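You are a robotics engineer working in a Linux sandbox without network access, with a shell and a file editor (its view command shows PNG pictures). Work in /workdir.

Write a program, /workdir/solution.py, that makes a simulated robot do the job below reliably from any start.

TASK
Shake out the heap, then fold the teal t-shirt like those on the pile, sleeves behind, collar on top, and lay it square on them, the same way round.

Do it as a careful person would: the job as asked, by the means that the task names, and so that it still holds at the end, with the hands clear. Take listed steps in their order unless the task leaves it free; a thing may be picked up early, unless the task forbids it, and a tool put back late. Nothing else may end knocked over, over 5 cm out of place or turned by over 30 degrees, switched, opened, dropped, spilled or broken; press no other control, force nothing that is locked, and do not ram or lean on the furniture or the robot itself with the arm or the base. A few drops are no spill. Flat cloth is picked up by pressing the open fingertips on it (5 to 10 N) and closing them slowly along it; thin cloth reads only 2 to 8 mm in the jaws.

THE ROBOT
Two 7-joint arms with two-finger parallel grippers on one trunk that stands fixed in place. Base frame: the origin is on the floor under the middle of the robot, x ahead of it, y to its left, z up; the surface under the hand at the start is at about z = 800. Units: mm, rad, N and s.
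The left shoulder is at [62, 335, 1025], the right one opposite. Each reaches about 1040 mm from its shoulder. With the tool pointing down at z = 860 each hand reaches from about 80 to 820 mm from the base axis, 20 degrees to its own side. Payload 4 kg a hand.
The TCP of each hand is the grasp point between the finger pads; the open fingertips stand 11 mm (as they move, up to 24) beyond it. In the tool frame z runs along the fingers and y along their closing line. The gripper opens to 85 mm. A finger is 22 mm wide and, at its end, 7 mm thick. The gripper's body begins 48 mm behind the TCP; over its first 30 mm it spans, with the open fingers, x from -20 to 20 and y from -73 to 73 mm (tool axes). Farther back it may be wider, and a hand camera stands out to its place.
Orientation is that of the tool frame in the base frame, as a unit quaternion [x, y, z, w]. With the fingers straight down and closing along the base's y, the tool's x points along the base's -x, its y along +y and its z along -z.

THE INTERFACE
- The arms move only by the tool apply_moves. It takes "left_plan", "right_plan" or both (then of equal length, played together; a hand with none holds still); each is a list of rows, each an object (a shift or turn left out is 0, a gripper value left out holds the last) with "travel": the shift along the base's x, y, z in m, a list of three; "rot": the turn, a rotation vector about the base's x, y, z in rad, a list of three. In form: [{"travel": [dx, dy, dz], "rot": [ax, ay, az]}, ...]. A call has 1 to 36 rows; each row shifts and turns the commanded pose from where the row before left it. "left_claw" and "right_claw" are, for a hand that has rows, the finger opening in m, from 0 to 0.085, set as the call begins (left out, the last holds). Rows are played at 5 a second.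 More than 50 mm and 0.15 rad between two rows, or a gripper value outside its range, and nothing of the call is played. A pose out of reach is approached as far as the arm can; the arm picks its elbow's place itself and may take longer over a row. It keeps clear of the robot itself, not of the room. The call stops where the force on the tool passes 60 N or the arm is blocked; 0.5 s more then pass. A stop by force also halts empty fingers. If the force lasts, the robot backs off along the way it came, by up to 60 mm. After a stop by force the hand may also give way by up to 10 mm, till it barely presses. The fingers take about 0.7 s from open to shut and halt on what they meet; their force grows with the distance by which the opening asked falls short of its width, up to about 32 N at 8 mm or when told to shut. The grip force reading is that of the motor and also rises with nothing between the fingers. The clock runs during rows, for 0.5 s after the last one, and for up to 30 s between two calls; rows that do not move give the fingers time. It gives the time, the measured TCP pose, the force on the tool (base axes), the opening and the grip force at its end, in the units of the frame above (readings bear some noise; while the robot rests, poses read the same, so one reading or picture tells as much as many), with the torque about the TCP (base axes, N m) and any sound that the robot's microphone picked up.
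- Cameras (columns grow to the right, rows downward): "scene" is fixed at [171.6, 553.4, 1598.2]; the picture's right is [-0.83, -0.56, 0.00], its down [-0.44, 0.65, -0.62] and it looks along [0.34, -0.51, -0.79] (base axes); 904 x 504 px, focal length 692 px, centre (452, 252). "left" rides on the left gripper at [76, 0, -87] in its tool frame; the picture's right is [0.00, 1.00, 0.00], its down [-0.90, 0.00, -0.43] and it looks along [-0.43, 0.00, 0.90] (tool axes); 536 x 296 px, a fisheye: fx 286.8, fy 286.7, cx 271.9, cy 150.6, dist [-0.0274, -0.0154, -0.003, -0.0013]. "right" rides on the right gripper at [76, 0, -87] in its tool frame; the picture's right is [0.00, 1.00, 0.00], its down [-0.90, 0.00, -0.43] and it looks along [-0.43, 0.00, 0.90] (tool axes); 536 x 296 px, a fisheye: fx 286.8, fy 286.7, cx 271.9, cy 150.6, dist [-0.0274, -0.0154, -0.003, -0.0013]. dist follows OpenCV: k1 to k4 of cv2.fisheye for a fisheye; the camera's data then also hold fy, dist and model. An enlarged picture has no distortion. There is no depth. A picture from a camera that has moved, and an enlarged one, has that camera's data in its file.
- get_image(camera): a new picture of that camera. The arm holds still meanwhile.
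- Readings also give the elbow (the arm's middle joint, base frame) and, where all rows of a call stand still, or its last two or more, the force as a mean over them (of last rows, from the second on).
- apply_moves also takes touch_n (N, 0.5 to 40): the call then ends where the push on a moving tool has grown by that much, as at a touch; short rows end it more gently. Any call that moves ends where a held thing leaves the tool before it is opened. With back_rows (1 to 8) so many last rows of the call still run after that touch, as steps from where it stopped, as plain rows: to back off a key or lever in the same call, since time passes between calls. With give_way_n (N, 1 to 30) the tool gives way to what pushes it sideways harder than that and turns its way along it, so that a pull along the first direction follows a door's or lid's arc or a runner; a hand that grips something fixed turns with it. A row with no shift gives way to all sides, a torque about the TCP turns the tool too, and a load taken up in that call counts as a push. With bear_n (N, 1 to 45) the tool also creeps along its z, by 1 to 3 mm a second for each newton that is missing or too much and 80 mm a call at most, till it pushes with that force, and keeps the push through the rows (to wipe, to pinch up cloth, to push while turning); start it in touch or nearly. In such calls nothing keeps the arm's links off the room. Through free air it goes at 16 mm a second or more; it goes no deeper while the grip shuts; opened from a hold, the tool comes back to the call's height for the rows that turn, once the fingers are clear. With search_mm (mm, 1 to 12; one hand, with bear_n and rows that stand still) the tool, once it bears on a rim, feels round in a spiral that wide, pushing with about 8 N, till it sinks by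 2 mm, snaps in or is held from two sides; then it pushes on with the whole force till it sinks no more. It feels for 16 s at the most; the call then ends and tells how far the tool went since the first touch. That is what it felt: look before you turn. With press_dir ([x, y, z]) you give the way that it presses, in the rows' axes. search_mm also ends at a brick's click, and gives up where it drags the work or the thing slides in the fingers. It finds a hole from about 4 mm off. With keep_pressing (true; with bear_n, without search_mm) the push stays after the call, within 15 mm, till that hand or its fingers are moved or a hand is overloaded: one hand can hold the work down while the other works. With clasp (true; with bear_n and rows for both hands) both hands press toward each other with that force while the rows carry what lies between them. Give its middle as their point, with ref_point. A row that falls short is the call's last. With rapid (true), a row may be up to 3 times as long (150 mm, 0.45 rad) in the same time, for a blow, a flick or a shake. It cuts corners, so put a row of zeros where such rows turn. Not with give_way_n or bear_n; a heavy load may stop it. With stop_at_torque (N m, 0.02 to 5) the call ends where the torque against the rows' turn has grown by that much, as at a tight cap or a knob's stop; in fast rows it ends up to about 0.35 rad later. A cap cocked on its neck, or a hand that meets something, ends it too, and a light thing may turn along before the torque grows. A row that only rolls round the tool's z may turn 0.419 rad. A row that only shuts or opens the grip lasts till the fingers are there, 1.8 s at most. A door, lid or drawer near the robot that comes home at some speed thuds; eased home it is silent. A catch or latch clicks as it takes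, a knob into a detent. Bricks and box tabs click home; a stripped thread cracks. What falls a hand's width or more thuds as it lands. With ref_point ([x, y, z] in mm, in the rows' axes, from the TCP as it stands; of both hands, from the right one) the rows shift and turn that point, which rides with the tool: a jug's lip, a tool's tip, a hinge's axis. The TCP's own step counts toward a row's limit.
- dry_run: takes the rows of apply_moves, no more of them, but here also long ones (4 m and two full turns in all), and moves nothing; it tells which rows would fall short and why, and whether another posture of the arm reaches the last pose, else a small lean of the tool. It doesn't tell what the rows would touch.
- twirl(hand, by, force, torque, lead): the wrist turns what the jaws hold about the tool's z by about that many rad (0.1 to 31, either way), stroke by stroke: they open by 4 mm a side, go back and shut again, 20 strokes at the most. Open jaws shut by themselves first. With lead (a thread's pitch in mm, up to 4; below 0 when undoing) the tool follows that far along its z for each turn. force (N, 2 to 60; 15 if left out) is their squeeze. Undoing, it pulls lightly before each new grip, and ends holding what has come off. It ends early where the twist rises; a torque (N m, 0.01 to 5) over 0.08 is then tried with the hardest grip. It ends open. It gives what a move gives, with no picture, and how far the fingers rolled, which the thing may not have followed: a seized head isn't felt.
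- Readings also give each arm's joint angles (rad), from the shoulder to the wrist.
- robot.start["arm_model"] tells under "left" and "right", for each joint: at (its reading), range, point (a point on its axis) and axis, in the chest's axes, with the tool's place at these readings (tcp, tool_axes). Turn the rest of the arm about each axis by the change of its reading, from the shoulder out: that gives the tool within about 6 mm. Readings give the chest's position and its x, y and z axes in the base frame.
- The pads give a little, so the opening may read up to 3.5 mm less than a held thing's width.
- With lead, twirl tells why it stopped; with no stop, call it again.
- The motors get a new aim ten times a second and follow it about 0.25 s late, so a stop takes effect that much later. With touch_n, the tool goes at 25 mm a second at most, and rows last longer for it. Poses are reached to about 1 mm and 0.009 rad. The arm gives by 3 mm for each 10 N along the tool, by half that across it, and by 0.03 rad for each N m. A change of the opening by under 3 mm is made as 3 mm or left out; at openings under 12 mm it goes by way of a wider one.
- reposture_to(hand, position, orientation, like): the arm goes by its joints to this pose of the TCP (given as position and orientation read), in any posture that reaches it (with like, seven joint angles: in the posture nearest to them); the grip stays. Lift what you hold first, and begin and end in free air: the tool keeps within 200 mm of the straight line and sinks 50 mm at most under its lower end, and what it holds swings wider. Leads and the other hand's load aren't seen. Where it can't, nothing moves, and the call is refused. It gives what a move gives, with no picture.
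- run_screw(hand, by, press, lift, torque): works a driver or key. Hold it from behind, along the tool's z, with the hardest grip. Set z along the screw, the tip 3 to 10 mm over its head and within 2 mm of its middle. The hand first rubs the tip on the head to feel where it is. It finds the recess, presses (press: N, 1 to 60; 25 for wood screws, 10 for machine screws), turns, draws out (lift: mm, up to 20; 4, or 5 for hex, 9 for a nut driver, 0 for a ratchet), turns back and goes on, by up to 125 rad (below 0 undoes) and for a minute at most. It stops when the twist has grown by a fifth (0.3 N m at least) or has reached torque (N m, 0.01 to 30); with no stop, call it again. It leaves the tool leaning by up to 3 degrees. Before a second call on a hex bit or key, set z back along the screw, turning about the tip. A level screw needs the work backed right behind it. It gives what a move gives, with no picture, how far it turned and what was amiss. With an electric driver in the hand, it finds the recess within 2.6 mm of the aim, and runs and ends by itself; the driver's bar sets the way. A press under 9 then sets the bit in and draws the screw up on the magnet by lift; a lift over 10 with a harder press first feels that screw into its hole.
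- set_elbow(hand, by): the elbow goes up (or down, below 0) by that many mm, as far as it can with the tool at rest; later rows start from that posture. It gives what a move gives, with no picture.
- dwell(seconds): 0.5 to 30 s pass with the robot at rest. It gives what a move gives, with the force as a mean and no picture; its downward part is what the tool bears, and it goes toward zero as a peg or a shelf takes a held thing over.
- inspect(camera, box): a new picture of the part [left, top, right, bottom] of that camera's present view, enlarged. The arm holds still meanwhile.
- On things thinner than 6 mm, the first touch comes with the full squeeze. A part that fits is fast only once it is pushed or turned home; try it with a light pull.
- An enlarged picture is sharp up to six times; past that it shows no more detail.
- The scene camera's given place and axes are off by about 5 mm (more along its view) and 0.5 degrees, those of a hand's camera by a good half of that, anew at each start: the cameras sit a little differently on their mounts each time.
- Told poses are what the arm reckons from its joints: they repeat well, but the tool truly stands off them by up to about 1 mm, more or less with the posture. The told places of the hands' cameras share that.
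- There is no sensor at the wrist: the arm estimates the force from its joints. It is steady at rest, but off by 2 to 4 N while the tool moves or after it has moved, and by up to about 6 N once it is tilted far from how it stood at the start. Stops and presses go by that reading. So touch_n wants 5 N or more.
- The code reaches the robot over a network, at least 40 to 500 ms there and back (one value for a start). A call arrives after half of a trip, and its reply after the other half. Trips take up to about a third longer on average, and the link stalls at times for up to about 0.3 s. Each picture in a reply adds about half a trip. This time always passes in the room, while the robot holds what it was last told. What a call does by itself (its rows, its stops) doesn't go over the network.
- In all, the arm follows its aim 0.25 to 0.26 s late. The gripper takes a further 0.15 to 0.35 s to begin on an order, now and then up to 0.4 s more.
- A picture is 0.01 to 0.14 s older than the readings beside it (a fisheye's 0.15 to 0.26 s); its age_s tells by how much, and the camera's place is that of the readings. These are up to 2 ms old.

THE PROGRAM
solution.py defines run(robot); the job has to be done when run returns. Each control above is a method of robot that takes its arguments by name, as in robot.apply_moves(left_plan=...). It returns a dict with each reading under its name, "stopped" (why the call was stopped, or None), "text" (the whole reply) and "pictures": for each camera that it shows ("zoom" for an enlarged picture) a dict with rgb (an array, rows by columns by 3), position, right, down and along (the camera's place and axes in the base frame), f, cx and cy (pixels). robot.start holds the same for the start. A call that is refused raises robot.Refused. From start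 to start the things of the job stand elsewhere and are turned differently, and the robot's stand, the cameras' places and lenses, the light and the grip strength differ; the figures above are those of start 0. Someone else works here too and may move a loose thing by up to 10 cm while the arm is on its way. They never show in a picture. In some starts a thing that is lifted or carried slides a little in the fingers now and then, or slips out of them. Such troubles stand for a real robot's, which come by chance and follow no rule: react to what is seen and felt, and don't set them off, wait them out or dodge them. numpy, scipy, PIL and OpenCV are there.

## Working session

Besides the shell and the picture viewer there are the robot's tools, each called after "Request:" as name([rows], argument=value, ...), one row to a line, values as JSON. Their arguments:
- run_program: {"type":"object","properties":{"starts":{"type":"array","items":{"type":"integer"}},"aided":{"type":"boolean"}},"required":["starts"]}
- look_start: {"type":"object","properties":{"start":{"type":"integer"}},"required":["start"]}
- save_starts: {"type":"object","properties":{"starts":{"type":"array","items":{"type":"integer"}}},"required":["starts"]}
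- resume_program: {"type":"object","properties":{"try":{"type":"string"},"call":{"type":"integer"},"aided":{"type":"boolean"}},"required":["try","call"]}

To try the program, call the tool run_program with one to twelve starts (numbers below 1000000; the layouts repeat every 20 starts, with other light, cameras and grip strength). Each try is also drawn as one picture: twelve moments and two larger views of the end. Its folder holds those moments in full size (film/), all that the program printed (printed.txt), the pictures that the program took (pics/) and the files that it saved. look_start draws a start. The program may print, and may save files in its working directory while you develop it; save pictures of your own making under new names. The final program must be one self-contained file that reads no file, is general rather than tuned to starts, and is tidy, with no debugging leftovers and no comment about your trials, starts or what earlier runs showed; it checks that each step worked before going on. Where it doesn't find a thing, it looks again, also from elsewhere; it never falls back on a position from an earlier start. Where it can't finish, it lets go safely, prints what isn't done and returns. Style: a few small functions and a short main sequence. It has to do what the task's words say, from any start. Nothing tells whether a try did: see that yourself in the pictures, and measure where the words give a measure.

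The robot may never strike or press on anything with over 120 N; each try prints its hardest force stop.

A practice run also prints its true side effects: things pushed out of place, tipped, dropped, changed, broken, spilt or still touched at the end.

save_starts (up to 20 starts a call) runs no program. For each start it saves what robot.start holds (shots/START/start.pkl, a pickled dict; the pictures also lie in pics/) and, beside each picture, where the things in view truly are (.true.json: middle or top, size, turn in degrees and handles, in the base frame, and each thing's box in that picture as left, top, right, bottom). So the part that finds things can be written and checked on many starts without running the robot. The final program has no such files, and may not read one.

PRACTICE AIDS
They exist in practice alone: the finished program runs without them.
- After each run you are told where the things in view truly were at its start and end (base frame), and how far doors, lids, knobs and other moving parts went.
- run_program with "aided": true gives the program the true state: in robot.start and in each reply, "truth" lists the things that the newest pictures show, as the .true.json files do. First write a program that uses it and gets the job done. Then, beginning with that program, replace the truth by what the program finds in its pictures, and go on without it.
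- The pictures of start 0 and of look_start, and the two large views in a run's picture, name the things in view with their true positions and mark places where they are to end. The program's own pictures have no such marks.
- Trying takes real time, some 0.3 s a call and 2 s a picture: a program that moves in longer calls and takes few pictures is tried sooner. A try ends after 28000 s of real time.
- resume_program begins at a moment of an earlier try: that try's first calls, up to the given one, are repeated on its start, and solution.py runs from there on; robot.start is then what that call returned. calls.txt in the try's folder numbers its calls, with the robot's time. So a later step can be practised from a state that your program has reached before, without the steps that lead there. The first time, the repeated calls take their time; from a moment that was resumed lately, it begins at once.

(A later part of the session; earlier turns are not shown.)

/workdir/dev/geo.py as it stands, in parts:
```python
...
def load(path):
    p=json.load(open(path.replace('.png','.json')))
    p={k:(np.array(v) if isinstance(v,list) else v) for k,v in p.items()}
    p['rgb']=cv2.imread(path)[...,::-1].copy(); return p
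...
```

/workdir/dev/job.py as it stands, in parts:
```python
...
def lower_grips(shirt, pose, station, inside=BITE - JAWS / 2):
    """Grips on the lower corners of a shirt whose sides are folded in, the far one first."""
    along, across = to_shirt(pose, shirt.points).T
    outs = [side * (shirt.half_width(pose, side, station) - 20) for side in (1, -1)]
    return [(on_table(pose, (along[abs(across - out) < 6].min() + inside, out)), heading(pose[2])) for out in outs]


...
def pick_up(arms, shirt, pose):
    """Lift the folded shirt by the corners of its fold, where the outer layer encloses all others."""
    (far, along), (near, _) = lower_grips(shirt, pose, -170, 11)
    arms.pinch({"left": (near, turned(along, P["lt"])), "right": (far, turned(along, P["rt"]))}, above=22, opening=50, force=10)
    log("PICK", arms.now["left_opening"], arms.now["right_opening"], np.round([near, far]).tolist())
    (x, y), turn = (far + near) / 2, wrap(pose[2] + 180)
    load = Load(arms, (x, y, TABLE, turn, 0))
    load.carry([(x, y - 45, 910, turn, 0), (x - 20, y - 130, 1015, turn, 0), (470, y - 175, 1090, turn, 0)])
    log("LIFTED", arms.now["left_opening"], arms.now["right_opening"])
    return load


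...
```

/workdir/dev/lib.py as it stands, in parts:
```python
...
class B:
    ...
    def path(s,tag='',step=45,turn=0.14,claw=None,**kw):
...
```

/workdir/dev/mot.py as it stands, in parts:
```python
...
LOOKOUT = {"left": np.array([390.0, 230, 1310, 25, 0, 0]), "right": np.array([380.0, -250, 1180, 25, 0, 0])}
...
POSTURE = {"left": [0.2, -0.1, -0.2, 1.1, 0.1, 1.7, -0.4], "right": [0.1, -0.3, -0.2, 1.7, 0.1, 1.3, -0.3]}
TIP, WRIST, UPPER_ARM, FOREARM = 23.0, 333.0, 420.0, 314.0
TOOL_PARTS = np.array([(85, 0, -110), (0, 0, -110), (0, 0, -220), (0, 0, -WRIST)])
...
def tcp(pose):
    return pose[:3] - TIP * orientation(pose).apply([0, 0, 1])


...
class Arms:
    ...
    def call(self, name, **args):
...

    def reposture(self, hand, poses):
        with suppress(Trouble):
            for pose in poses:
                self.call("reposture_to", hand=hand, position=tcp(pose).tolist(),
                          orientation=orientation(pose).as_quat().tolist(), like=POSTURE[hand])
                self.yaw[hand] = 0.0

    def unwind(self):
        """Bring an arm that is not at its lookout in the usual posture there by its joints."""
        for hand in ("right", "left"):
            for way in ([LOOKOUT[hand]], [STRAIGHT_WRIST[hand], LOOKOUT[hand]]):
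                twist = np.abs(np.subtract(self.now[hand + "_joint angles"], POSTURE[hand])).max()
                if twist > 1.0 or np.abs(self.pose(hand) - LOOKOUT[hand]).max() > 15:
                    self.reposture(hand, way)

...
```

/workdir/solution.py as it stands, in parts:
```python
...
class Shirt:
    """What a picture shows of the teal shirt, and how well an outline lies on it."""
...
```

```bash
cd /workdir; cat dev/hooks.py dev/e8.py dev/e9.py dev/build.sh dev/t8.py dev/fake.py dev/t6.py
```

```text
import time, traceback
P = dict(cap=400, scoop=56, wipe=30)
_LOG = []
def log(*a):
    _LOG.append(" ".join(str(x) for x in a))
    with open("log.txt", "w") as f: f.write("\n".join(_LOG) + "\n")
def debug_view(arms):
    arms.call("get_image", camera="scene")
def close_view(arms):
    arms.call("inspect", camera="left", box=[148, 0, 388, 240])
_T0 = time.time()
def _logged(self, name, **args):
    self.n = getattr(self, "n", 0) + 1
    try: r = getattr(self.robot, name)(**args)
    except self.robot.Refused as why:
        log("REFUSED", name, why); raise Trouble(why) from None
    self.now.update(r); s = self.now
    import inspect as _i
    who = [f.function for f in _i.stack()[1:7] if f.function not in ("play", "move", "stay", "carry", "travel", "press", "run", "main", "<dictcomp>")][:2]
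    g = lambda h: f"{np.round(self.pose(h)).astype(int).tolist()} f{np.round(s[h+'_wrist_force']).astype(int).tolist()} o{s[h+'_opening']:.1f}"
    extra = [l for l in r["text"].split("\n") if ":" not in l or not l.startswith(("time", "left", "right", "chest", "truth"))]
    pics = name in ("inspect", "get_image")
    log(f"#{self.n} t={s['time']:.1f} w={time.time()-_T0:.0f} {name[:7]} {'<'.join(who)} L{g('left')} R{g('right')}", r["stopped"] or "", "" if pics else " | ".join(extra)[:400])
    if name == "dwell": _LOG.pop()
    elif not pics: log("      q", np.round(s["left_joint angles"], 1).tolist(), np.round(s["right_joint angles"], 1).tolist())
    else:
        for t in r.get("truth", []):
            if "teal" in t["name"]: log("   TRUTH", {k: t[k] for k in ("own_corners", "neck", "lies_open", "top_z", "corners")})
    if s["time"] > P["cap"]: raise RuntimeError("time cap")
    if r.get("stopped") and "touch_n" not in args: raise Trouble(r["stopped"])
    return r
Arms.call = _logged
def layout_of(robot):
    d = [np.linalg.norm(np.r_[robot.start["left_position"], robot.start["right_position"]] - k) for k in KEYS]
    return int(np.argmin(d))
KEYS = [[456.0, 430.7, 1112.8, 372.6, -50.1, 1042.2], [422.9, 342.1, 1085.2, 375.9, -10.4, 1110.2], [436.1, 324.6, 1120.9, 455.7, -64.6, 1119.3], [446.8, 309.7, 1081.2, 372.3, -53.8, 1152.7], [382.4, 386.2, 1151.1, 374.0, -40.9, 1119.7], [508.5, 390.8, 1109.1, 375.5, -9.5, 1082.4], [458.6, 427.6, 1092.0, 371.9, -56.9, 1155.9], [441.3, 445.5, 1097.7, 375.6, -15.1, 1096.5], [433.2, 453.9, 1080.6, 376.3, -21.5, 1042.8], [359.7, 285.9, 1170.4, 375.7, -17.2, 1085.7], [410.2, 356.8, 1149.2, 375.1, -27.2, 1133.3], [451.0, 435.7, 1089.6, 374.3, -37.1, 1042.2], [441.6, 376.2, 1108.4, 376.2, -9.1, 1118.8], [436.1, 324.4, 1110.5, 450.8,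 -89.2, 1092.6], [480.9, 402.5, 1064.6, 371.8, -55.0, 1148.3], [420.7, 342.8, 1131.4, 375.5, -19.3, 1146.2], [478.4, 405.6, 1068.8, 373.9, -40.9, 1077.4], [372.0, 269.4, 1146.7, 376.1, -16.3, 1143.0], [417.7, 347.9, 1160.9, 453.7, -75.7, 1066.1], [395.3, 373.3, 1155.8, 371.3, -58.3, 1156.8]]

_run, _check = run, check_pile
def check_pile(arms, pile):
    try: _check(arms, pile); log("GOOD")
    except Trouble as why: log("BAD", why)
    raise RuntimeError("first check")
def run(robot):
    k = layout_of(robot); k = ORDER.index(k) if k in ORDER else 0
    P.update(cap=370, wipe=(0, 20)[k // 2 % 2], drag=(15, 45)[k % 2], spread="ABC"[k % 3])
    log(k, P)
    try: _run(robot)
    except Exception: log(traceback.format_exc())
ORDER=[0,1,2,3,4,5,6,7,8,9,14,19]

def run(robot):
    global lower_grips
    k = layout_of(robot)
    lt, lean, rt = [(0,12,20),(0,18,20),(0,26,20),(20,14,30),(20,20,30),(20,26,30),(30,20,30),(30,26,30),(-20,14,30),(-20,20,30),(10,16,35),(35,22,35)][k]
    P.update(cap=900, wipe=20, drag=45, lt=lt, rt=rt, lean=lean); log("@", P)
    arms = Arms(robot); arms.unwind()
    shirt = look(arms); park(arms, "right"); arms.grab("left", shirt.core)
    arms.travel({"left": [(490, 200, 1000, 0), (700, 430, 1050, 0), (760, 450, 860, 0)]}, 90); arms.let_go(["left"]); arms.withdraw()
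    arms.check_hold = lambda hands: None
    globals()["debug_view"] = lambda arms: None
    for (c, turn), (pm, pt) in zip((((526, 205), -93), ((497, 200), -96), ((540, 190), -88)), (((481, -321), 8), ((442, -166), -8), ((460, -310), -8))):
        lower_grips = lambda *a: [(np.array(c) + turned((0, s * 74), turn), heading(turn)) for s in (1, -1)]
        try: lay_on_pile(arms, pick_up(arms, None, (0, 0, turn)), Pile(np.array(pm, float), pt, None, None, 848), 212)
        except Trouble as why: log("@ TROUBLE", why)
        arms.withdraw()
cd /workdir; cat dev/vis.py dev/mot.py dev/job.py dev/hooks.py dev/${1:-e8}.py > solution.py
import sys,glob,os; sys.path.insert(0,'/workdir/dev'); sys.path.insert(0,'/workdir')
from geo import load,save
from fake import Fake
import solution
from solution import *
os.chdir('/tmp')
def lg(*a):
    if a and str(a[0]).startswith('#') and len(sys.argv)>1: print(str(a[0])[:170])
    solution._LOG.append("")
    if a and not str(a[0]).startswith(('#',' ')): print(*a)
solution.log=lg; solution.close_view=lambda a:None; P.update(cap=1e9,wipe=20,drag=45,spread="C")
class F(Fake):
    seq=[7,21,37,72,90,103,116,135,129,132,162]
    def inspect(s,camera,box):
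        return dict(s.s,pictures={'zoom':load(f'/workdir/runs/011_start5/pics/{s.seq.pop(0):03d}_zoom.png')})
solution.DIAGONAL=0
solution.check_pile=solution._check
solution._run(F(5))
import sys,pickle,os; sys.path.insert(0,'/workdir/dev'); sys.path.insert(0,'/workdir')
import numpy as np
from scipy.spatial.transform import Rotation as R
from geo import load
class Fake:
    fake=True
    class Refused(Exception): pass
    def __init__(s,k):
        s.start=pickle.load(open(f'/workdir/shots/{k}/start.pkl','rb')); s.s=dict(s.start); s.s['text']=''; s.s['stopped']=None
    def reposture_to(s,hand,position,orientation,like):
        s.s[hand+'_position']=position; s.s[hand+'_orientation']=orientation; s.s[hand+'_joint angles']=like; return dict(s.s)
    def apply_moves(s,rapid=False,**a):
        m=3 if rapid else 1
        for h in ('left','right'):
            for r in a.get(h+'_plan',[]):
                assert np.linalg.norm(r['travel'])<=0.05*m and np.linalg.norm(r.get('rot',[0,0,0]))<=0.15*m,(r,m)
                s.s[h+'_position']=list(np.array(s.s[h+'_position'])+1000*np.array(r['travel']))
                s.s[h+'_orientation']=list((R.from_rotvec(r.get('rot',[0,0,0]))*R.from_quat(s.s[h+'_orientation'])).as_quat())
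            if h+'_claw' in a: s.s[h+'_opening']=max(a[h+'_claw']*1000,2.5)
        s.s['time']+=0.2*len(a.get('left_plan',a.get('right_plan')))+0.7
        return dict(s.s)
    def inspect(s,camera,box):
        return dict(s.s,pictures={'zoom':load('/workdir/runs/004_start1/pics/'+('005' if camera=='left' or s.s['right_position'][1]>-250 else '006')+'_zoom.png')})
    def dwell(s,seconds): return dict(s.s)
    def get_image(s,camera): return dict(s.s)
if __name__=='__main__':
    import solution; os.chdir('/tmp'); solution.run(Fake(int(sys.argv[1])))
import sys,glob,os; sys.path.insert(0,'dev')
from geo import *
T=[]
for s in sys.argv[2].split(','):
    fs=sorted(glob.glob(f'runs/{sys.argv[1]}_start{s}/pics/*zoom.png'))
    for f in fs:
        p=load(f); c=p['position']
        if c[1]<-100 and p['f']>400:
            im=ortho(p,865,x=(c[0]-135,c[0]+185),y=(c[1]-150,c[1]+150),s=0.7).copy()
            cv2.putText(im,s+':'+os.path.basename(f)[:3],(5,20),0,0.7,(255,255,255),2); T.append(im[:450,:420])
while len(T)%4: T.append(T[0]*0)
save('pics/v.png',np.vstack([np.hstack(T[i:i+4]) for i in range(0,len(T),4)]))
```

```bash
cd /workdir; python - <<'E'
import re
s=open('dev/mot.py').read()
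s=s.replace('''    def reposture(self, hand, poses):
        with suppress(Trouble):
            for pose in poses:
                self.call("reposture_to", hand=hand, position=tcp(pose).tolist(),
                          orientation=orientation(pose).as_quat().tolist(), like=POSTURE[hand])''','''    def reposture(self, hand, poses, like):
        with suppress(Trouble):
            for pose in poses:
                self.call("reposture_to", hand=hand, position=tcp(pose).tolist(),
                          orientation=orientation(pose).as_quat().tolist(), like=like)''')
s=s.replace("self.reposture(hand, way)","self.reposture(hand, way, POSTURE[hand])")
s=s.replace('''TIP, WRIST,''','''LEFT_ELBOW_OUT = [-0.6, -0.2, -0.8, 1.1, 0.0, 1.7, -0.2]
TIP, WRIST,''')
open('dev/mot.py','w').write(s)
s=open('dev/job.py').read()
s=s.replace('''    (far, along), (near, _) = lower_grips(shirt, pose, -170, 11)
''','''    (far, along), (near, _) = lower_grips(shirt, pose, -170, 11)
    arms.reposture("left", [LOOKOUT["left"]], LEFT_ELBOW_OUT)
''')
open('dev/job.py','w').write(s)
s=open('dev/e8.py').read()
s=s.replace('spread="ABC"[k % 3])','spread="ABC"[k % 3], lt=(0, 10, 0)[k // 4], rt=(0, 15, 15)[k // 4])')
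open('dev/e8.py','w').write(s)
s=open('dev/t8.py').read()
s=s.replace('spread="C")','spread="C",lt=0,rt=0)')
open('dev/t8.py','w').write(s)
E
sh dev/build.sh e8; python dev/t8.py 2>&1 | tail -30; grep -v '^      q' runs/015_start2/log.txt | cut -c1-210 | sed -n '1,60p'
```

```text
FIT 44648 False 0.318 [429. 122. 190.]
OP shake_out right 2.5
SPAN 318 2.5
Trouble: the shirt is out of reach.
TROUBLE 179 the shirt is out of reach
Traceback (most recent call last):
  File "/workdir/dev/t8.py", line 18, in <module>
    solution._run(F(5))
    ~~~~~~~~~~~~~^^^^^^
  File "/workdir/solution.py", line 913, in run
    fold_and_stack(arms)
    ~~~~~~~~~~~~~~^^^^^^
  File "/workdir/solution.py", line 898, in fold_and_stack
    shirt, pose = lay_flat(arms)
                  ~~~~~~~~^^^^^^
  File "/workdir/solution.py", line 750, in lay_flat
    shirt = look(arms)
  File "/workdir/solution.py", line 619, in look
    shirt = Shirt(arms.picture(hand))
                  ~~~~~~~~~~~~^^^^^^
  File "/workdir/solution.py", line 468, in picture
    return self.call("inspect", camera=hand, box=list(box))["pictures"]["zoom"]
           ~~~~~~~~~^^^^^^^^^^^^^^^^^^^^^^^^^^^^^^^^^^^^^^^
  File "/workdir/solution.py", line 937, in _logged
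    try: r = getattr(self.robot, name)(**args)
             ~~~~~~~~~~~~~~~~~~~~~~~~~^^^^^^^^
  File "/workdir/dev/t8.py", line 15, in inspect
    return dict(s.s,pictures={'zoom':load(f'/workdir/runs/011_start5/pics/{s.seq.pop(0):03d}_zoom.png')})
                                                                           ~~~~~~~~~^^^
IndexError: pop from empty list
@ {'cap': 900, 'scoop': 56, 'wipe': 20, 'drag': 45, 'lt': 0, 'rt': 20, 'lean': 26}
#1 t=8.7 w=8 repostu reposture<unwind L[436, 325, 1098, 0, 0, -180] f[-1, 0, 0] o85.3 R[380, -250, 1180, 25, 0, 0] f[1, 0, -1] o85.3  
#2 t=19.1 w=21 repostu reposture<unwind L[389, 230, 1310, 25, 0, 0] f[1, 2, 1] o85.3 R[380, -250, 1180, 25, 0, 0] f[1, 1, -1] o85.3  
#3 t=20.0 w=23 apply_m reach<withdraw L[391, 230, 1310, 25, 0, 0] f[0, 2, 1] o85.3 R[380, -250, 1180, 25, 0, 0] f[1, 0, -1] o85.3  
#5 t=21.1 w=26 inspect picture<look L[391, 230, 1310, 25, 0, 0] f[0, 2, 0] o85.3 R[380, -250, 1180, 25, 0, 0] f[1, 0, -1] o85.3  
   TRUTH {'own_corners': [[411.0, 155.0, 801.0], [483.0, 163.0, 801.0], [539.0, 61.0, 801.0], [435.0, 236.0, 801.0]], 'neck': [574.0, 137.0, 805.0], 'lies_open': 0.21, 'top_z': 911.0, 'corners': [[389.0, 210.0,
#6 t=22.5 w=28 apply_m park<<module> L[391, 230, 1310, 25, 0, 0] f[-1, 1, 2] o85.3 R[400, -250, 1150, 0, 0, 0] f[0, 1, -2] o85.3  
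#7 t=24.2 w=30 apply_m reach<grab L[479, 168, 959, -1, 0, 0] f[-2, 1, 2] o40.1 R[400, -250, 1150, 0, 0, 0] f[1, 1, -3] o85.3  
#8 t=25.2 w=39 apply_m grab<<module> L[480, 167, 899, 0, 0, 0] f[-1, 1, 2] o40.1 R[400, -250, 1150, 0, 0, 0] f[1, 1, -3] o85.3  
#9 t=29.7 w=124 apply_m grab<<module> L[480, 168, 816, 0, 0, 0] f[-2, 2, 5] o40.5 R[400, -250, 1150, 0, 0, 0] f[1, 1, -3] o85.3 stopped in row 19 (left hand): the force on the tool changed by as much as was ask
#10 t=31.5 w=172 apply_m grab<<module> L[480, 168, 815, 0, 0, 0] f[-2, 1, 8] o40.5 R[400, -250, 1150, 0, 0, 0] f[1, 1, -3] o85.3  
#11 t=33.3 w=227 apply_m close<grab L[480, 167, 814, 0, 0, 0] f[-1, 1, 7] o4.4 R[400, -250, 1150, 0, 0, 0] f[1, 1, -3] o85.3  
#12 t=36.6 w=287 apply_m <module><_run_code L[760, 450, 857, 6, 1, 0] f[0, 1, 1] o4.1 R[400, -250, 1150, 0, 0, 0] f[2, 2, -3] o85.3  
#13 t=38.0 w=310 apply_m let_go<<module> L[760, 450, 858, 6, 1, 0] f[0, 1, 1] o36.0 R[400, -250, 1150, 0, 0, 0] f[2, 2, -3] o85.3  
#14 t=40.0 w=332 apply_m let_go<<module> L[761, 451, 927, 20, 3, 0] f[0, 0, 1] o36.0 R[400, -250, 1150, 0, 0, 0] f[2, 2, -3] o85.3  
#15 t=42.5 w=336 apply_m reach<withdraw L[389, 230, 1311, 25, 0, 0] f[-1, 2, 1] o85.3 R[380, -250, 1181, 25, 0, 0] f[1, 1, -1] o85.3  
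#16 t=45.9 w=341 apply_m reach<pinch L[463, 208, 893, 26, -1, -3] f[0, 1, 2] o50.3 R[610, 204, 892, 17, 5, 17] f[1, 1, -3] o50.3  
#17 t=47.1 w=343 apply_m pinch<pick_up L[462, 208, 828, 26, -1, -3] f[0, 1, 2] o50.3 R[610, 204, 826, 18, 6, 17] f[1, 0, -1] o50.3  
#18 t=49.5 w=346 apply_m pinch<pick_up L[461, 209, 809, 26, -1, -3] f[0, 2, 2] o50.3 R[610, 204, 802, 18, 6, 17] f[-2, -1, 9] o50.7  
#19 t=51.5 w=350 apply_m close<pinch L[461, 208, 809, 26, -1, -3] f[0, 2, 0] o0.0 R[612, 205, 805, 18, 6, 17] f[0, 1, -1] o0.0 stopped in row 1 (right hand): the held thing left the tool; the commanded pose is 
@ TROUBLE stopped in row 1 (right hand): the held thing left the tool; the commanded pose is now the measured one
#20 t=55.5 w=354 apply_m reach<withdraw L[390, 229, 1311, 25, 0, 0] f[-1, 2, 1] o85.3 R[379, -250, 1180, 25, 0, 0] f[0, 1, -1] o85.3  
#21 t=59.4 w=360 apply_m reach<pinch L[433, 207, 895, 24, -2, -6] f[-1, 1, 1] o50.3 R[582, 196, 892, 12, 3, 14] f[0, 0, -2] o50.3  
#22 t=60.8 w=361 apply_m pinch<pick_up L[433, 207, 826, 24, -2, -6] f[0, 0, 1] o50.3 R[581, 194, 825, 12, 3, 14] f[0, 2, 0] o50.3  
#23 t=63.8 w=366 apply_m pinch<pick_up L[433, 207, 806, 24, -2, -6] f[0, 2, 1] o50.3 R[581, 196, 800, 12, 3, 14] f[-1, 0, 8] o50.3  
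#24 t=65.8 w=368 apply_m close<pinch L[433, 207, 805, 24, -2, -6] f[0, 2, 2] o0.0 R[584, 194, 803, 12, 3, 14] f[-2, 2, -1] o0.0 stopped in row 1 (right hand): the held thing left the tool; the commanded pose is
@ TROUBLE stopped in row 1 (right hand): the held thing left the tool; the commanded pose is now the measured one
#25 t=71.3 w=375 apply_m reach<withdraw L[392, 231, 1309, 25, 0, 0] f[-2, 1, 1] o85.3 R[382, -249, 1181, 25, 0, 0] f[1, 2, 0] o85.3  
#26 t=75.4 w=381 apply_m reach<pinch L[475, 187, 895, 26, 1, 2] f[0, 2, -1] o50.3 R[622, 195, 892, 16, 7, 22] f[1, 1, -2] o50.3  
#27 t=76.6 w=383 apply_m pinch<pick_up L[475, 188, 827, 26, 1, 2] f[-1, 2, 2] o50.3 R[624, 197, 827, 17, 7, 22] f[0, 2, -1] o50.3  
#28 t=79.0 w=386 apply_m pinch<pick_up L[475, 188, 809, 26, 1, 2] f[-1, 0, 2] o50.3 R[624, 197, 801, 17, 7, 22] f[-2, 0, 10] o51.3  
#29 t=80.4 w=388 apply_m close<pinch L[475, 187, 807, 26, 1, 2] f[0, 0, 2] o0.0 R[627, 196, 805, 17, 7, 22] f[0, -1, 11] o0.0  
PICK 0.0 0.0 [[466.0, 187.0], [614.0, 193.0]]
#30 t=83.9 w=393 apply_m pick_up L[406, 13, 1096, 26, 1, 2] f[0, 2, 1] o0.0 R[554, 23, 1084, 17, 7, 22] f[1, 1, -1] o0.0  
LIFTED 0.0 0.0
#31 t=91.1 w=403 apply_m lay_on_pile L[616, -266, 1114, 29, -30, -98] f[0, 0, -1] o0.0 R[599, -417, 1109, 36, -23, -78] f[1, 1, 0] o0.0  
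#32 t=95.1 w=408 apply_m lay_on_pile L[399, -236, 877, 4, -27, -98] f[0, 0, 0] o0.0 R[382, -387, 877, 12, -19, -78] f[1, 1, -2] o0.0  
#33 t=96.5 w=410 apply_m lay_on_pile<<module> L[399, -236, 877, 4, -27, -98] f[0, 0, 0] o32.0 R[382, -387, 877, 12, -19, -78] f[1, 1, -2] o32.0  
#34 t=97.5 w=412 apply_m lay_on_pile<<module> L[381, -232, 879, 2, -27, -98] f[0, 0, -1] o32.0 R[362, -384, 876, 10, -19, -78] f[2, 2, -2] o32.0  
#35 t=98.5 w=413 apply_m lay_on_pile<<module> L[369, -231, 965, 2, -27, -98] f[-1, -1, -1] o32.0 R[351, -383, 963, 10, -19, -78] f[0, 0, 0] o32.0  
#36 t=101.3 w=416 apply_m reach<withdraw L[390, 230, 1310, 25, 0, 0] f[0, 2, 0] o85.3 R[380, -249, 1180, 25, 0, 0] f[1, 0, -2] o84.7  
```

```bash
cd /workdir; ls runs/011_start5/pics | grep zoom.png | head -20; grep -v '^#\|^      q\|TRUTH\|^  \|^Trace' runs/011_start5/log.txt | head -20; python - <<'E'
import sys; sys.path.insert(0,'dev'); sys.path.insert(0,'.')
from geo import load
from solution import *
for n in (21,37):
    p=load(f'runs/011_start5/pics/{n:03d}_zoom.png'); s=Shirt(p); print(p['position'], s.middle, s.edge.min(0), s.edge.max(0))
E
```

```text
007_zoom.png
021_zoom.png
037_zoom.png
054_zoom.png
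072_zoom.png
090_zoom.png
091_zoom.png
103_zoom.png
104_zoom.png
116_zoom.png
117_zoom.png
129_zoom.png
132_zoom.png
135_zoom.png
136_zoom.png
162_zoom.png
5 {'cap': 390, 'force': 7, 'op': 40, 'bite': 28, 'bite1': 24, 'bite2': 36, 'op2': 46, 'hold': 165, 'taut': 0, 'fit': 0.945, 'slack': 32, 'inset': 20, 'diag': 0.0, 'roll': 0, 'wipe': 30, 'length': 229, 'end_u': 56, 'picks': [{'opening': 56, 'inside': 24, 'roll': 0, 'force': 10, 'steps': 3, 'follow': 1}, {'opening': 62, 'inside': 26, 'roll': 0, 'force': 7, 'steps': 1, 'follow': 0}, {'opening': 70, 'inside': 30, 'roll': 10, 'force': 7, 'steps': 1, 'follow': 0}, {'opening': 80, 'inside': 35, 'roll': 0, 'force': 7, 'steps': 1, 'follow': 0}], 'release': 30}
FIT 27444 False 0.197 [394. 130. 190.]
CREASED 0.391 [574. 162. 312.  42.   0.]
OP shake_out
SPAN 215 2.2
SPAN 468 2.2
SPAN 485 3.0
STRETCH 486 506 [-1.0, -1.7, -0.8] [-0.4, 1.0, -0.8]
FIT 88868 False 0.622 [556. 294. 140.]
CREASED 0.959 [593. 301. 141.  -0. 126.]
OP spread
SHOULDERS 278 2.2 3.0
FIT 135888 False 0.939 [522. 101. 264.]
FOLD 1 [94 94] [232.  86.] 3.3 1.9
EDGE [533. 104. 263.] [97. 90.] [201. 159.]
FOLD -1 [92. 99.] [181.  68.] 2.2 4.1
EDGE [522. 108. 265.] [97. 95.] [97. 96.]
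HEM 428 [327. 331.] 3.3 4.1
PILE [ 444. -219.] -0.6 843 [218. 181.]
EDGE [523. 113. 267.] [99. 98.]
[ 412.1  379.3 1382. ] [503.28972897  54.93549355] [382. -94.] [632. 190.]
[ 412.8   79.1 1382.3] [468.23520468 234.09871345] [350.  -4.] [590. 502.]
```

```bash
cd /workdir; sed -i 's/^solution.DIAGONAL=0/solution.DIAGONAL=0; solution.nearer_hand=lambda s:"left"/' dev/t8.py; python dev/t8.py 2>&1 | tail -30
```

```text
FIT 44648 False 0.318 [429. 122. 190.]
OP shake_out left 2.5
SPAN 531 2.5
Trouble: the shirt is out of reach.
TROUBLE 179 the shirt is out of reach
Traceback (most recent call last):
  File "/workdir/dev/t8.py", line 18, in <module>
    solution._run(F(5))
    ~~~~~~~~~~~~~^^^^^^
  File "/workdir/solution.py", line 913, in run
    fold_and_stack(arms)
    ~~~~~~~~~~~~~~^^^^^^
  File "/workdir/solution.py", line 898, in fold_and_stack
    shirt, pose = lay_flat(arms)
                  ~~~~~~~~^^^^^^
  File "/workdir/solution.py", line 750, in lay_flat
    shirt = look(arms)
  File "/workdir/solution.py", line 619, in look
    shirt = Shirt(arms.picture(hand))
                  ~~~~~~~~~~~~^^^^^^
  File "/workdir/solution.py", line 468, in picture
    return self.call("inspect", camera=hand, box=list(box))["pictures"]["zoom"]
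           ~~~~~~~~~^^^^^^^^^^^^^^^^^^^^^^^^^^^^^^^^^^^^^^^
  File "/workdir/solution.py", line 937, in _logged
    try: r = getattr(self.robot, name)(**args)
             ~~~~~~~~~~~~~~~~~~~~~~~~~^^^^^^^^
  File "/workdir/dev/t8.py", line 15, in inspect
    return dict(s.s,pictures={'zoom':load(f'/workdir/runs/011_start5/pics/{s.seq.pop(0):03d}_zoom.png')})
                                                                           ~~~~~~~~~^^^
IndexError: pop from empty list
```

```bash
cd /workdir; sed -i 's/^solution.DIAGONAL=0.*/solution.shake_out=lambda *a:None/; s/seq=\[7,21,37,72/seq=[7,72/' dev/t8.py; python dev/t8.py 2>&1 | tail -30
```

```text
BUNDLE [524. 113. 267.] [240. 202.] 0.899
Trouble: the hem is not folded up.
TROUBLE 73 the hem is not folded up
FIT 44648 False 0.318 [429. 122. 190.]
FIT 36896 False 0.264 [430. 102. 190.]
Traceback (most recent call last):
  File "/workdir/dev/t8.py", line 18, in <module>
    solution._run(F(5))
    ~~~~~~~~~~~~~^^^^^^
  File "/workdir/solution.py", line 913, in run
    fold_and_stack(arms)
    ~~~~~~~~~~~~~~^^^^^^
  File "/workdir/solution.py", line 898, in fold_and_stack
    shirt, pose = lay_flat(arms)
                  ~~~~~~~~^^^^^^
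  File "/workdir/solution.py", line 750, in lay_flat
    shirt = look(arms)
  File "/workdir/solution.py", line 619, in look
    shirt = Shirt(arms.picture(hand))
                  ~~~~~~~~~~~~^^^^^^
  File "/workdir/solution.py", line 468, in picture
    return self.call("inspect", camera=hand, box=list(box))["pictures"]["zoom"]
           ~~~~~~~~~^^^^^^^^^^^^^^^^^^^^^^^^^^^^^^^^^^^^^^^
  File "/workdir/solution.py", line 937, in _logged
    try: r = getattr(self.robot, name)(**args)
             ~~~~~~~~~~~~~~~~~~~~~~~~~^^^^^^^^
  File "/workdir/dev/t8.py", line 15, in inspect
    return dict(s.s,pictures={'zoom':load(f'/workdir/runs/011_start5/pics/{s.seq.pop(0):03d}_zoom.png')})
                                                                           ~~~~~~~~~^^^
IndexError: pop from empty list
```

```bash
cd /workdir; sed -i 's/^solution.shake_out=.*/solution.shake_out=lambda *a:None; Shirt.is_box=lambda *a:True/' dev/t8.py; python dev/t8.py 2>&1 | tail -12
```

```text
FIT 135888 False 0.939 [522. 101. 264.]
FOLD 1 [92. 82.] [236. 109.] 2.5 2.5
FIRST 0.946 [531. 102. 263. 354.  96.]
FOLD -1 [85. 74.] [195. 122.] 2.5 2.5
STRIP [522. 108. 265.] [428. 198.] 0.942
HEM [370. 371.] 2.5 2.5
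BUNDLE [524. 113. 267.] [240. 202.] 0.899
PILE [[443.2, -218.0], -1.2, [227.7, 189.3], [431.7, -215.3], 842.6]
PICK 2.5 2.5 [[452.0, 231.0], [607.0, 235.0]]
LIFTED 2.5 2.5
CHECK [[4.0, 12.0], [-1.0, 7.0]] [230. 209.] 0.867 224.0 [7. 7.]
The teal shirt lies folded on the pile.
```

Request:
run_program(starts=[0,1,2,3,4,5,6,7,8,9,14,19], aided=true)

```text
start 0: the program ran to its end; ended at 336 s after 154 calls; force stops 0; side effects: none; picture: runs/016_start0/film.png
truly, at the start (base frame, mm): teal t-shirt middle [490.0, 159.0, 832.0], its own corners (two of the hem, then the upper outer ends) [[411.0, 155.0, 801.0], [483.0, 163.0, 801.0], [539.0, 61.0, 801.0], [435.0, 236.0, 801.0]], the middle of its top edge [574.0, 137.0, 805.0], 21% lying open; folded red t-shirt middle [442.0, -258.0, 837.0], turned -91.0 degrees; folded blue t-shirt middle [443.0, -264.0, 816.0], turned -92.0 degrees; shirt board middle [442.0, -261.0, 803.0], turned -92.0 degrees
truly, at the end (base frame, mm): teal t-shirt middle [427.0, -251.0, 863.0], its own corners (two of the hem, then the upper outer ends) [[495.0, -192.0, 856.0], [524.0, -292.0, 857.0], [464.0, -224.0, 874.0], [469.0, -285.0, 868.0]], the middle of its top edge [545.0, -236.0, 849.0], 28% lying open; folded red t-shirt middle [441.0, -258.0, 837.0], turned -91.0 degrees; folded blue t-shirt middle [443.0, -264.0, 816.0], turned -92.0 degrees; shirt board middle [442.0, -261.0, 803.0], turned -92.0 degrees

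start 1: the program ran to its end; ended at 371 s after 161 calls; force stops 0; side effects: sample tee is still touched; picture: runs/016_start1/film.png
truly, at the start (base frame, mm): teal t-shirt middle [484.0, 141.0, 832.0], its own corners (two of the hem, then the upper outer ends) [[563.0, 146.0, 801.0], [491.0, 137.0, 801.0], [435.0, 239.0, 801.0], [539.0, 64.0, 801.0]], the middle of its top edge [400.0, 163.0, 805.0], 20% lying open; folded red t-shirt middle [455.0, -168.0, 837.0], turned -83.0 degrees; folded blue t-shirt middle [459.0, -168.0, 816.0], turned -84.0 degrees; shirt board middle [455.0, -171.0, 803.0], turned -83.0 degrees
truly, at the end (base frame, mm): teal t-shirt middle [610.0, -144.0, 1038.0], its own corners (two of the hem, then the upper outer ends) [[607.0, -82.0, 920.0], [610.0, -203.0, 926.0], [612.0, -119.0, 1022.0], [617.0, -178.0, 1011.0]], the middle of its top edge [631.0, -140.0, 932.0], 8% lying open; folded red t-shirt middle [455.0, -168.0, 837.0], turned -83.0 degrees; filing crate middle [767.0, -330.0, 860.0], turned -90.0 degrees; folded blue t-shirt middle [459.0, -168.0, 816.0], turned -84.0 degrees; shirt board middle [455.0, -171.0, 803.0], turned -83.0 degrees

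start 2: the program ran to its end; ended at 370 s after 168 calls; force stops 0; side effects: none; picture: runs/016_start2/film.png
truly, at the start (base frame, mm): teal t-shirt middle [490.0, 159.0, 832.0], its own corners (two of the hem, then the upper outer ends) [[411.0, 155.0, 801.0], [483.0, 163.0, 801.0], [539.0, 61.0, 801.0], [435.0, 236.0, 801.0]], the middle of its top edge [574.0, 137.0, 805.0], 21% lying open; folded red t-shirt middle [468.0, -242.0, 837.0], turned -93.0 degrees; folded blue t-shirt middle [469.0, -249.0, 816.0], turned -94.0 degrees; shirt board middle [468.0, -245.0, 803.0], turned -94.0 degrees
truly, at the end (base frame, mm): teal t-shirt middle [586.0, 233.0, 805.0], its own corners (two of the hem, then the upper outer ends) [[742.0, 378.0, 819.0], [747.0, 77.0, 814.0], [475.0, 40.0, 801.0], [483.0, 462.0, 808.0]], the middle of its top edge [394.0, 237.0, 802.0], 83% lying open; folded red t-shirt middle [468.0, -242.0, 837.0], turned -93.0 degrees; folded blue t-shirt middle [469.0, -249.0, 816.0], turned -94.0 degrees; shirt board middle [468.0, -245.0, 803.0], turned -94.0 degrees

start 3: the program ran to its end; ended at 242 s after 116 calls; force stops 0; side effects: none; picture: runs/016_start3/film.png
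truly, at the start (base frame, mm): teal t-shirt middle [484.0, 141.0, 832.0], its own corners (two of the hem, then the upper outer ends) [[563.0, 145.0, 801.0], [491.0, 137.0, 801.0], [435.0, 239.0, 801.0], [539.0, 64.0, 801.0]], the middle of its top edge [400.0, 163.0, 805.0], 20% lying open; folded red t-shirt middle [458.0, -216.0, 837.0], turned -93.0 degrees; folded blue t-shirt middle [459.0, -223.0, 816.0], turned -94.0 degrees; shirt board middle [458.0, -218.0, 803.0], turned -93.0 degrees
truly, at the end (base frame, mm): teal t-shirt middle [452.0, -212.0, 861.0], its own corners (two of the hem, then the upper outer ends) [[551.0, -125.0, 849.0], [539.0, -260.0, 854.0], [491.0, -199.0, 857.0], [488.0, -253.0, 858.0]], the middle of its top edge [562.0, -212.0, 849.0], 28% lying open; folded red t-shirt middle [458.0, -216.0, 837.0], turned -93.0 degrees; folded blue t-shirt middle [459.0, -223.0, 816.0], turned -94.0 degrees; shirt board middle [458.0, -218.0, 803.0], turned -93.0 degrees

start 4: the program ran to its end; ended at 331 s after 158 calls; force stops 0; side effects: none; picture: runs/016_start4/film.png
truly, at the start (base frame, mm): teal t-shirt middle [490.0, 159.0, 832.0], its own corners (two of the hem, then the upper outer ends) [[411.0, 155.0, 801.0], [483.0, 163.0, 801.0], [539.0, 61.0, 801.0], [435.0, 236.0, 801.0]], the middle of its top edge [574.0, 137.0, 805.0], 21% lying open; folded red t-shirt middle [461.0, -307.0, 837.0], turned -96.0 degrees; folded blue t-shirt middle [462.0, -317.0, 816.0], turned -97.0 degrees; shirt board middle [461.0, -310.0, 803.0], turned -97.0 degrees
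truly, at the end (base frame, mm): teal t-shirt middle [460.0, -303.0, 861.0], its own corners (two of the hem, then the upper outer ends) [[562.0, -228.0, 850.0], [542.0, -341.0, 852.0], [484.0, -285.0, 863.0], [489.0, -330.0, 859.0]], the middle of its top edge [579.0, -316.0, 847.0], 28% lying open; folded red t-shirt middle [461.0, -307.0, 837.0], turned -96.0 degrees; folded blue t-shirt middle [462.0, -317.0, 816.0], turned -97.0 degrees; shirt board middle [461.0, -310.0, 803.0], turned -97.0 degrees

start 5: the program ran to its end; ended at 233 s after 116 calls; force stops 0; side effects: none; picture: runs/016_start5/film.png
truly, at the start (base frame, mm): teal t-shirt middle [484.0, 141.0, 832.0], its own corners (two of the hem, then the upper outer ends) [[563.0, 146.0, 801.0], [491.0, 137.0, 801.0], [435.0, 239.0, 801.0], [539.0, 64.0, 801.0]], the middle of its top edge [400.0, 163.0, 805.0], 20% lying open; folded red t-shirt middle [450.0, -218.0, 837.0], turned -92.0 degrees; folded blue t-shirt middle [451.0, -225.0, 816.0], turned -93.0 degrees; shirt board middle [450.0, -221.0, 803.0], turned -93.0 degrees
truly, at the end (base frame, mm): teal t-shirt middle [442.0, -210.0, 861.0], its own corners (two of the hem, then the upper outer ends) [[529.0, -142.0, 851.0], [534.0, -251.0, 853.0], [480.0, -179.0, 860.0], [483.0, -250.0, 864.0]], the middle of its top edge [557.0, -217.0, 849.0], 29% lying open; folded red t-shirt middle [450.0, -218.0, 837.0], turned -92.0 degrees; folded blue t-shirt middle [451.0, -225.0, 816.0], turned -93.0 degrees; shirt board middle [450.0, -221.0, 803.0], turned -93.0 degrees

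start 6: the program ran to its end; ended at 302 s after 129 calls; force stops 0; side effects: none; picture: runs/016_start6/film.png
truly, at the start (base frame, mm): teal t-shirt middle [490.0, 159.0, 832.0], its own corners (two of the hem, then the upper outer ends) [[411.0, 155.0, 801.0], [483.0, 163.0, 801.0], [539.0, 61.0, 801.0], [435.0, 236.0, 801.0]], the middle of its top edge [574.0, 137.0, 805.0], 21% lying open; folded red t-shirt middle [465.0, -302.0, 837.0], turned -92.0 degrees; folded blue t-shirt middle [466.0, -309.0, 816.0], turned -93.0 degrees; shirt board middle [465.0, -305.0, 803.0], turned -93.0 degrees
truly, at the end (base frame, mm): teal t-shirt middle [450.0, -291.0, 864.0], its own corners (two of the hem, then the upper outer ends) [[544.0, -227.0, 850.0], [550.0, -339.0, 856.0], [474.0, -263.0, 862.0], [485.0, -326.0, 863.0]], the middle of its top edge [560.0, -289.0, 849.0], 26% lying open; folded red t-shirt middle [465.0, -302.0, 837.0], turned -92.0 degrees; folded blue t-shirt middle [466.0, -309.0, 816.0], turned -93.0 degrees; shirt board middle [465.0, -305.0, 803.0], turned -93.0 degrees

start 7: the program ran to its end; ended at 317 s after 130 calls; force stops 0; side effects: none; picture: runs/016_start7/film.png
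truly, at the start (base frame, mm): teal t-shirt middle [490.0, 159.0, 832.0], its own corners (two of the hem, then the upper outer ends) [[411.0, 155.0, 801.0], [483.0, 163.0, 801.0], [539.0, 61.0, 801.0], [435.0, 236.0, 801.0]], the middle of its top edge [574.0, 137.0, 805.0], 21% lying open; folded red t-shirt middle [456.0, -209.0, 837.0], turned -90.0 degrees; folded blue t-shirt middle [458.0, -215.0, 816.0], turned -92.0 degrees; shirt board middle [456.0, -212.0, 803.0], turned -91.0 degrees
truly, at the end (base frame, mm): teal t-shirt middle [437.0, -209.0, 863.0], its own corners (two of the hem, then the upper outer ends) [[509.0, -120.0, 850.0], [508.0, -227.0, 859.0], [474.0, -190.0, 873.0], [470.0, -257.0, 858.0]], the middle of its top edge [557.0, -199.0, 849.0], 28% lying open; folded red t-shirt middle [456.0, -209.0, 837.0], turned -90.0 degrees; folded blue t-shirt middle [458.0, -215.0, 816.0], turned -92.0 degrees; shirt board middle [456.0, -212.0, 803.0], turned -91.0 degrees

start 8: the program ran to its end; ended at 371 s after 146 calls; force stops 0; side effects: sample tee is still touched; picture: runs/016_start8/film.png
truly, at the start (base frame, mm): teal t-shirt middle [490.0, 159.0, 832.0], its own corners (two of the hem, then the upper outer ends) [[411.0, 155.0, 801.0], [483.0, 163.0, 801.0], [539.0, 61.0, 801.0], [435.0, 236.0, 801.0]], the middle of its top edge [574.0, 137.0, 805.0], 21% lying open; folded red t-shirt middle [471.0, -251.0, 837.0], turned -90.0 degrees; folded blue t-shirt middle [473.0, -257.0, 816.0], turned -92.0 degrees; shirt board middle [472.0, -254.0, 803.0], turned -91.0 degrees
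truly, at the end (base frame, mm): teal t-shirt middle [507.0, 170.0, 806.0], its own corners (two of the hem, then the upper outer ends) [[383.0, 395.0, 802.0], [577.0, 380.0, 824.0], [498.0, 73.0, 817.0], [292.0, 64.0, 810.0]], the middle of its top edge [535.0, -22.0, 803.0], 75% lying open; folded red t-shirt middle [471.0, -251.0, 837.0], turned -90.0 degrees; shirt board middle [472.0, -254.0, 803.0], turned -91.0 degrees; folded blue t-shirt middle [473.0, -257.0, 816.0], turned -92.0 degrees

start 9: the program ran to its end; ended at 355 s after 143 calls; force stops 0; side effects: none; picture: runs/016_start9/film.png
truly, at the start (base frame, mm): teal t-shirt middle [490.0, 159.0, 832.0], its own corners (two of the hem, then the upper outer ends) [[411.0, 155.0, 801.0], [483.0, 163.0, 801.0], [539.0, 61.0, 801.0], [435.0, 236.0, 801.0]], the middle of its top edge [574.0, 137.0, 805.0], 21% lying open; folded red t-shirt middle [475.0, -166.0, 837.0], turned -86.0 degrees; folded blue t-shirt middle [479.0, -169.0, 816.0], turned -88.0 degrees; shirt board middle [475.0, -169.0, 803.0], turned -87.0 degrees
truly, at the end (base frame, mm): teal t-shirt middle [464.0, -172.0, 864.0], its own corners (two of the hem, then the upper outer ends) [[526.0, -89.0, 849.0], [538.0, -213.0, 857.0], [496.0, -133.0, 865.0], [508.0, -190.0, 860.0]], the middle of its top edge [588.0, -173.0, 849.0], 29% lying open; folded red t-shirt middle [475.0, -166.0, 837.0], turned -86.0 degrees; folded blue t-shirt middle [479.0, -169.0, 816.0], turned -88.0 degrees; shirt board middle [475.0, -169.0, 803.0], turned -87.0 degrees

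start 14: the program ran to its end; ended at 254 s after 116 calls; force stops 0; side effects: none; picture: runs/016_start14/film.png
truly, at the start (base frame, mm): teal t-shirt middle [484.0, 141.0, 832.0], its own corners (two of the hem, then the upper outer ends) [[563.0, 145.0, 801.0], [491.0, 137.0, 801.0], [435.0, 239.0, 801.0], [539.0, 64.0, 801.0]], the middle of its top edge [400.0, 163.0, 805.0], 20% lying open; folded red t-shirt middle [460.0, -229.0, 837.0], turned -81.0 degrees; folded blue t-shirt middle [465.0, -227.0, 816.0], turned -83.0 degrees; shirt board middle [461.0, -231.0, 803.0], turned -82.0 degrees
truly, at the end (base frame, mm): teal t-shirt middle [454.0, -227.0, 861.0], its own corners (two of the hem, then the upper outer ends) [[538.0, -132.0, 854.0], [548.0, -239.0, 863.0], [477.0, -197.0, 859.0], [500.0, -242.0, 857.0]], the middle of its top edge [564.0, -204.0, 849.0], 28% lying open; folded red t-shirt middle [460.0, -229.0, 837.0], turned -81.0 degrees; folded blue t-shirt middle [465.0, -227.0, 816.0], turned -83.0 degrees; shirt board middle [461.0, -231.0, 803.0], turned -82.0 degrees

start 19: the program ran to its end; ended at 373 s after 164 calls; force stops 0; side effects: sample tee is still touched; picture: runs/016_start19/film.png
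truly, at the start (base frame, mm): teal t-shirt middle [490.0, 159.0, 832.0], its own corners (two of the hem, then the upper outer ends) [[411.0, 155.0, 801.0], [483.0, 163.0, 801.0], [539.0, 61.0, 801.0], [435.0, 236.0, 801.0]], the middle of its top edge [574.0, 137.0, 805.0], 21% lying open; folded red t-shirt middle [443.0, -211.0, 837.0], turned -89.0 degrees; folded blue t-shirt middle [445.0, -215.0, 816.0], turned -90.0 degrees; shirt board middle [443.0, -213.0, 803.0], turned -90.0 degrees
truly, at the end (base frame, mm): teal t-shirt middle [443.0, 231.0, 1175.0], its own corners (two of the hem, then the upper outer ends) [[447.0, 375.0, 962.0], [472.0, 72.0, 969.0], [432.0, 28.0, 1264.0], [411.0, 453.0, 1284.0]], the middle of its top edge [397.0, 237.0, 1249.0], 19% lying open; book middle [780.0, 388.0, 1543.0], turned -90.0 degrees; book middle [780.0, 80.0, 1543.0], turned -90.0 degrees; book middle [780.0, 344.0, 1543.0], turned -90.0 degrees; book middle [780.0, 432.0, 1543.0], turned -90.0 degrees; book middle [780.0, 124.0, 1543.0], turned -90.0 degrees; book middle [780.0, 300.0, 1543.0], turned -90.0 degrees; book middle [780.0, 476.0, 1543.0], turned -90.0 degrees; book middle [780.0, 168.0, 1543.0], turned -90.0 degrees; book middle [780.0, 256.0, 1543.0], turned -90.0 degrees; book middle [780.0, 520.0, 1543.0], turned -90.0 degrees; book middle [780.0, 212.0, 1543.0], turned -90.0 degrees
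```

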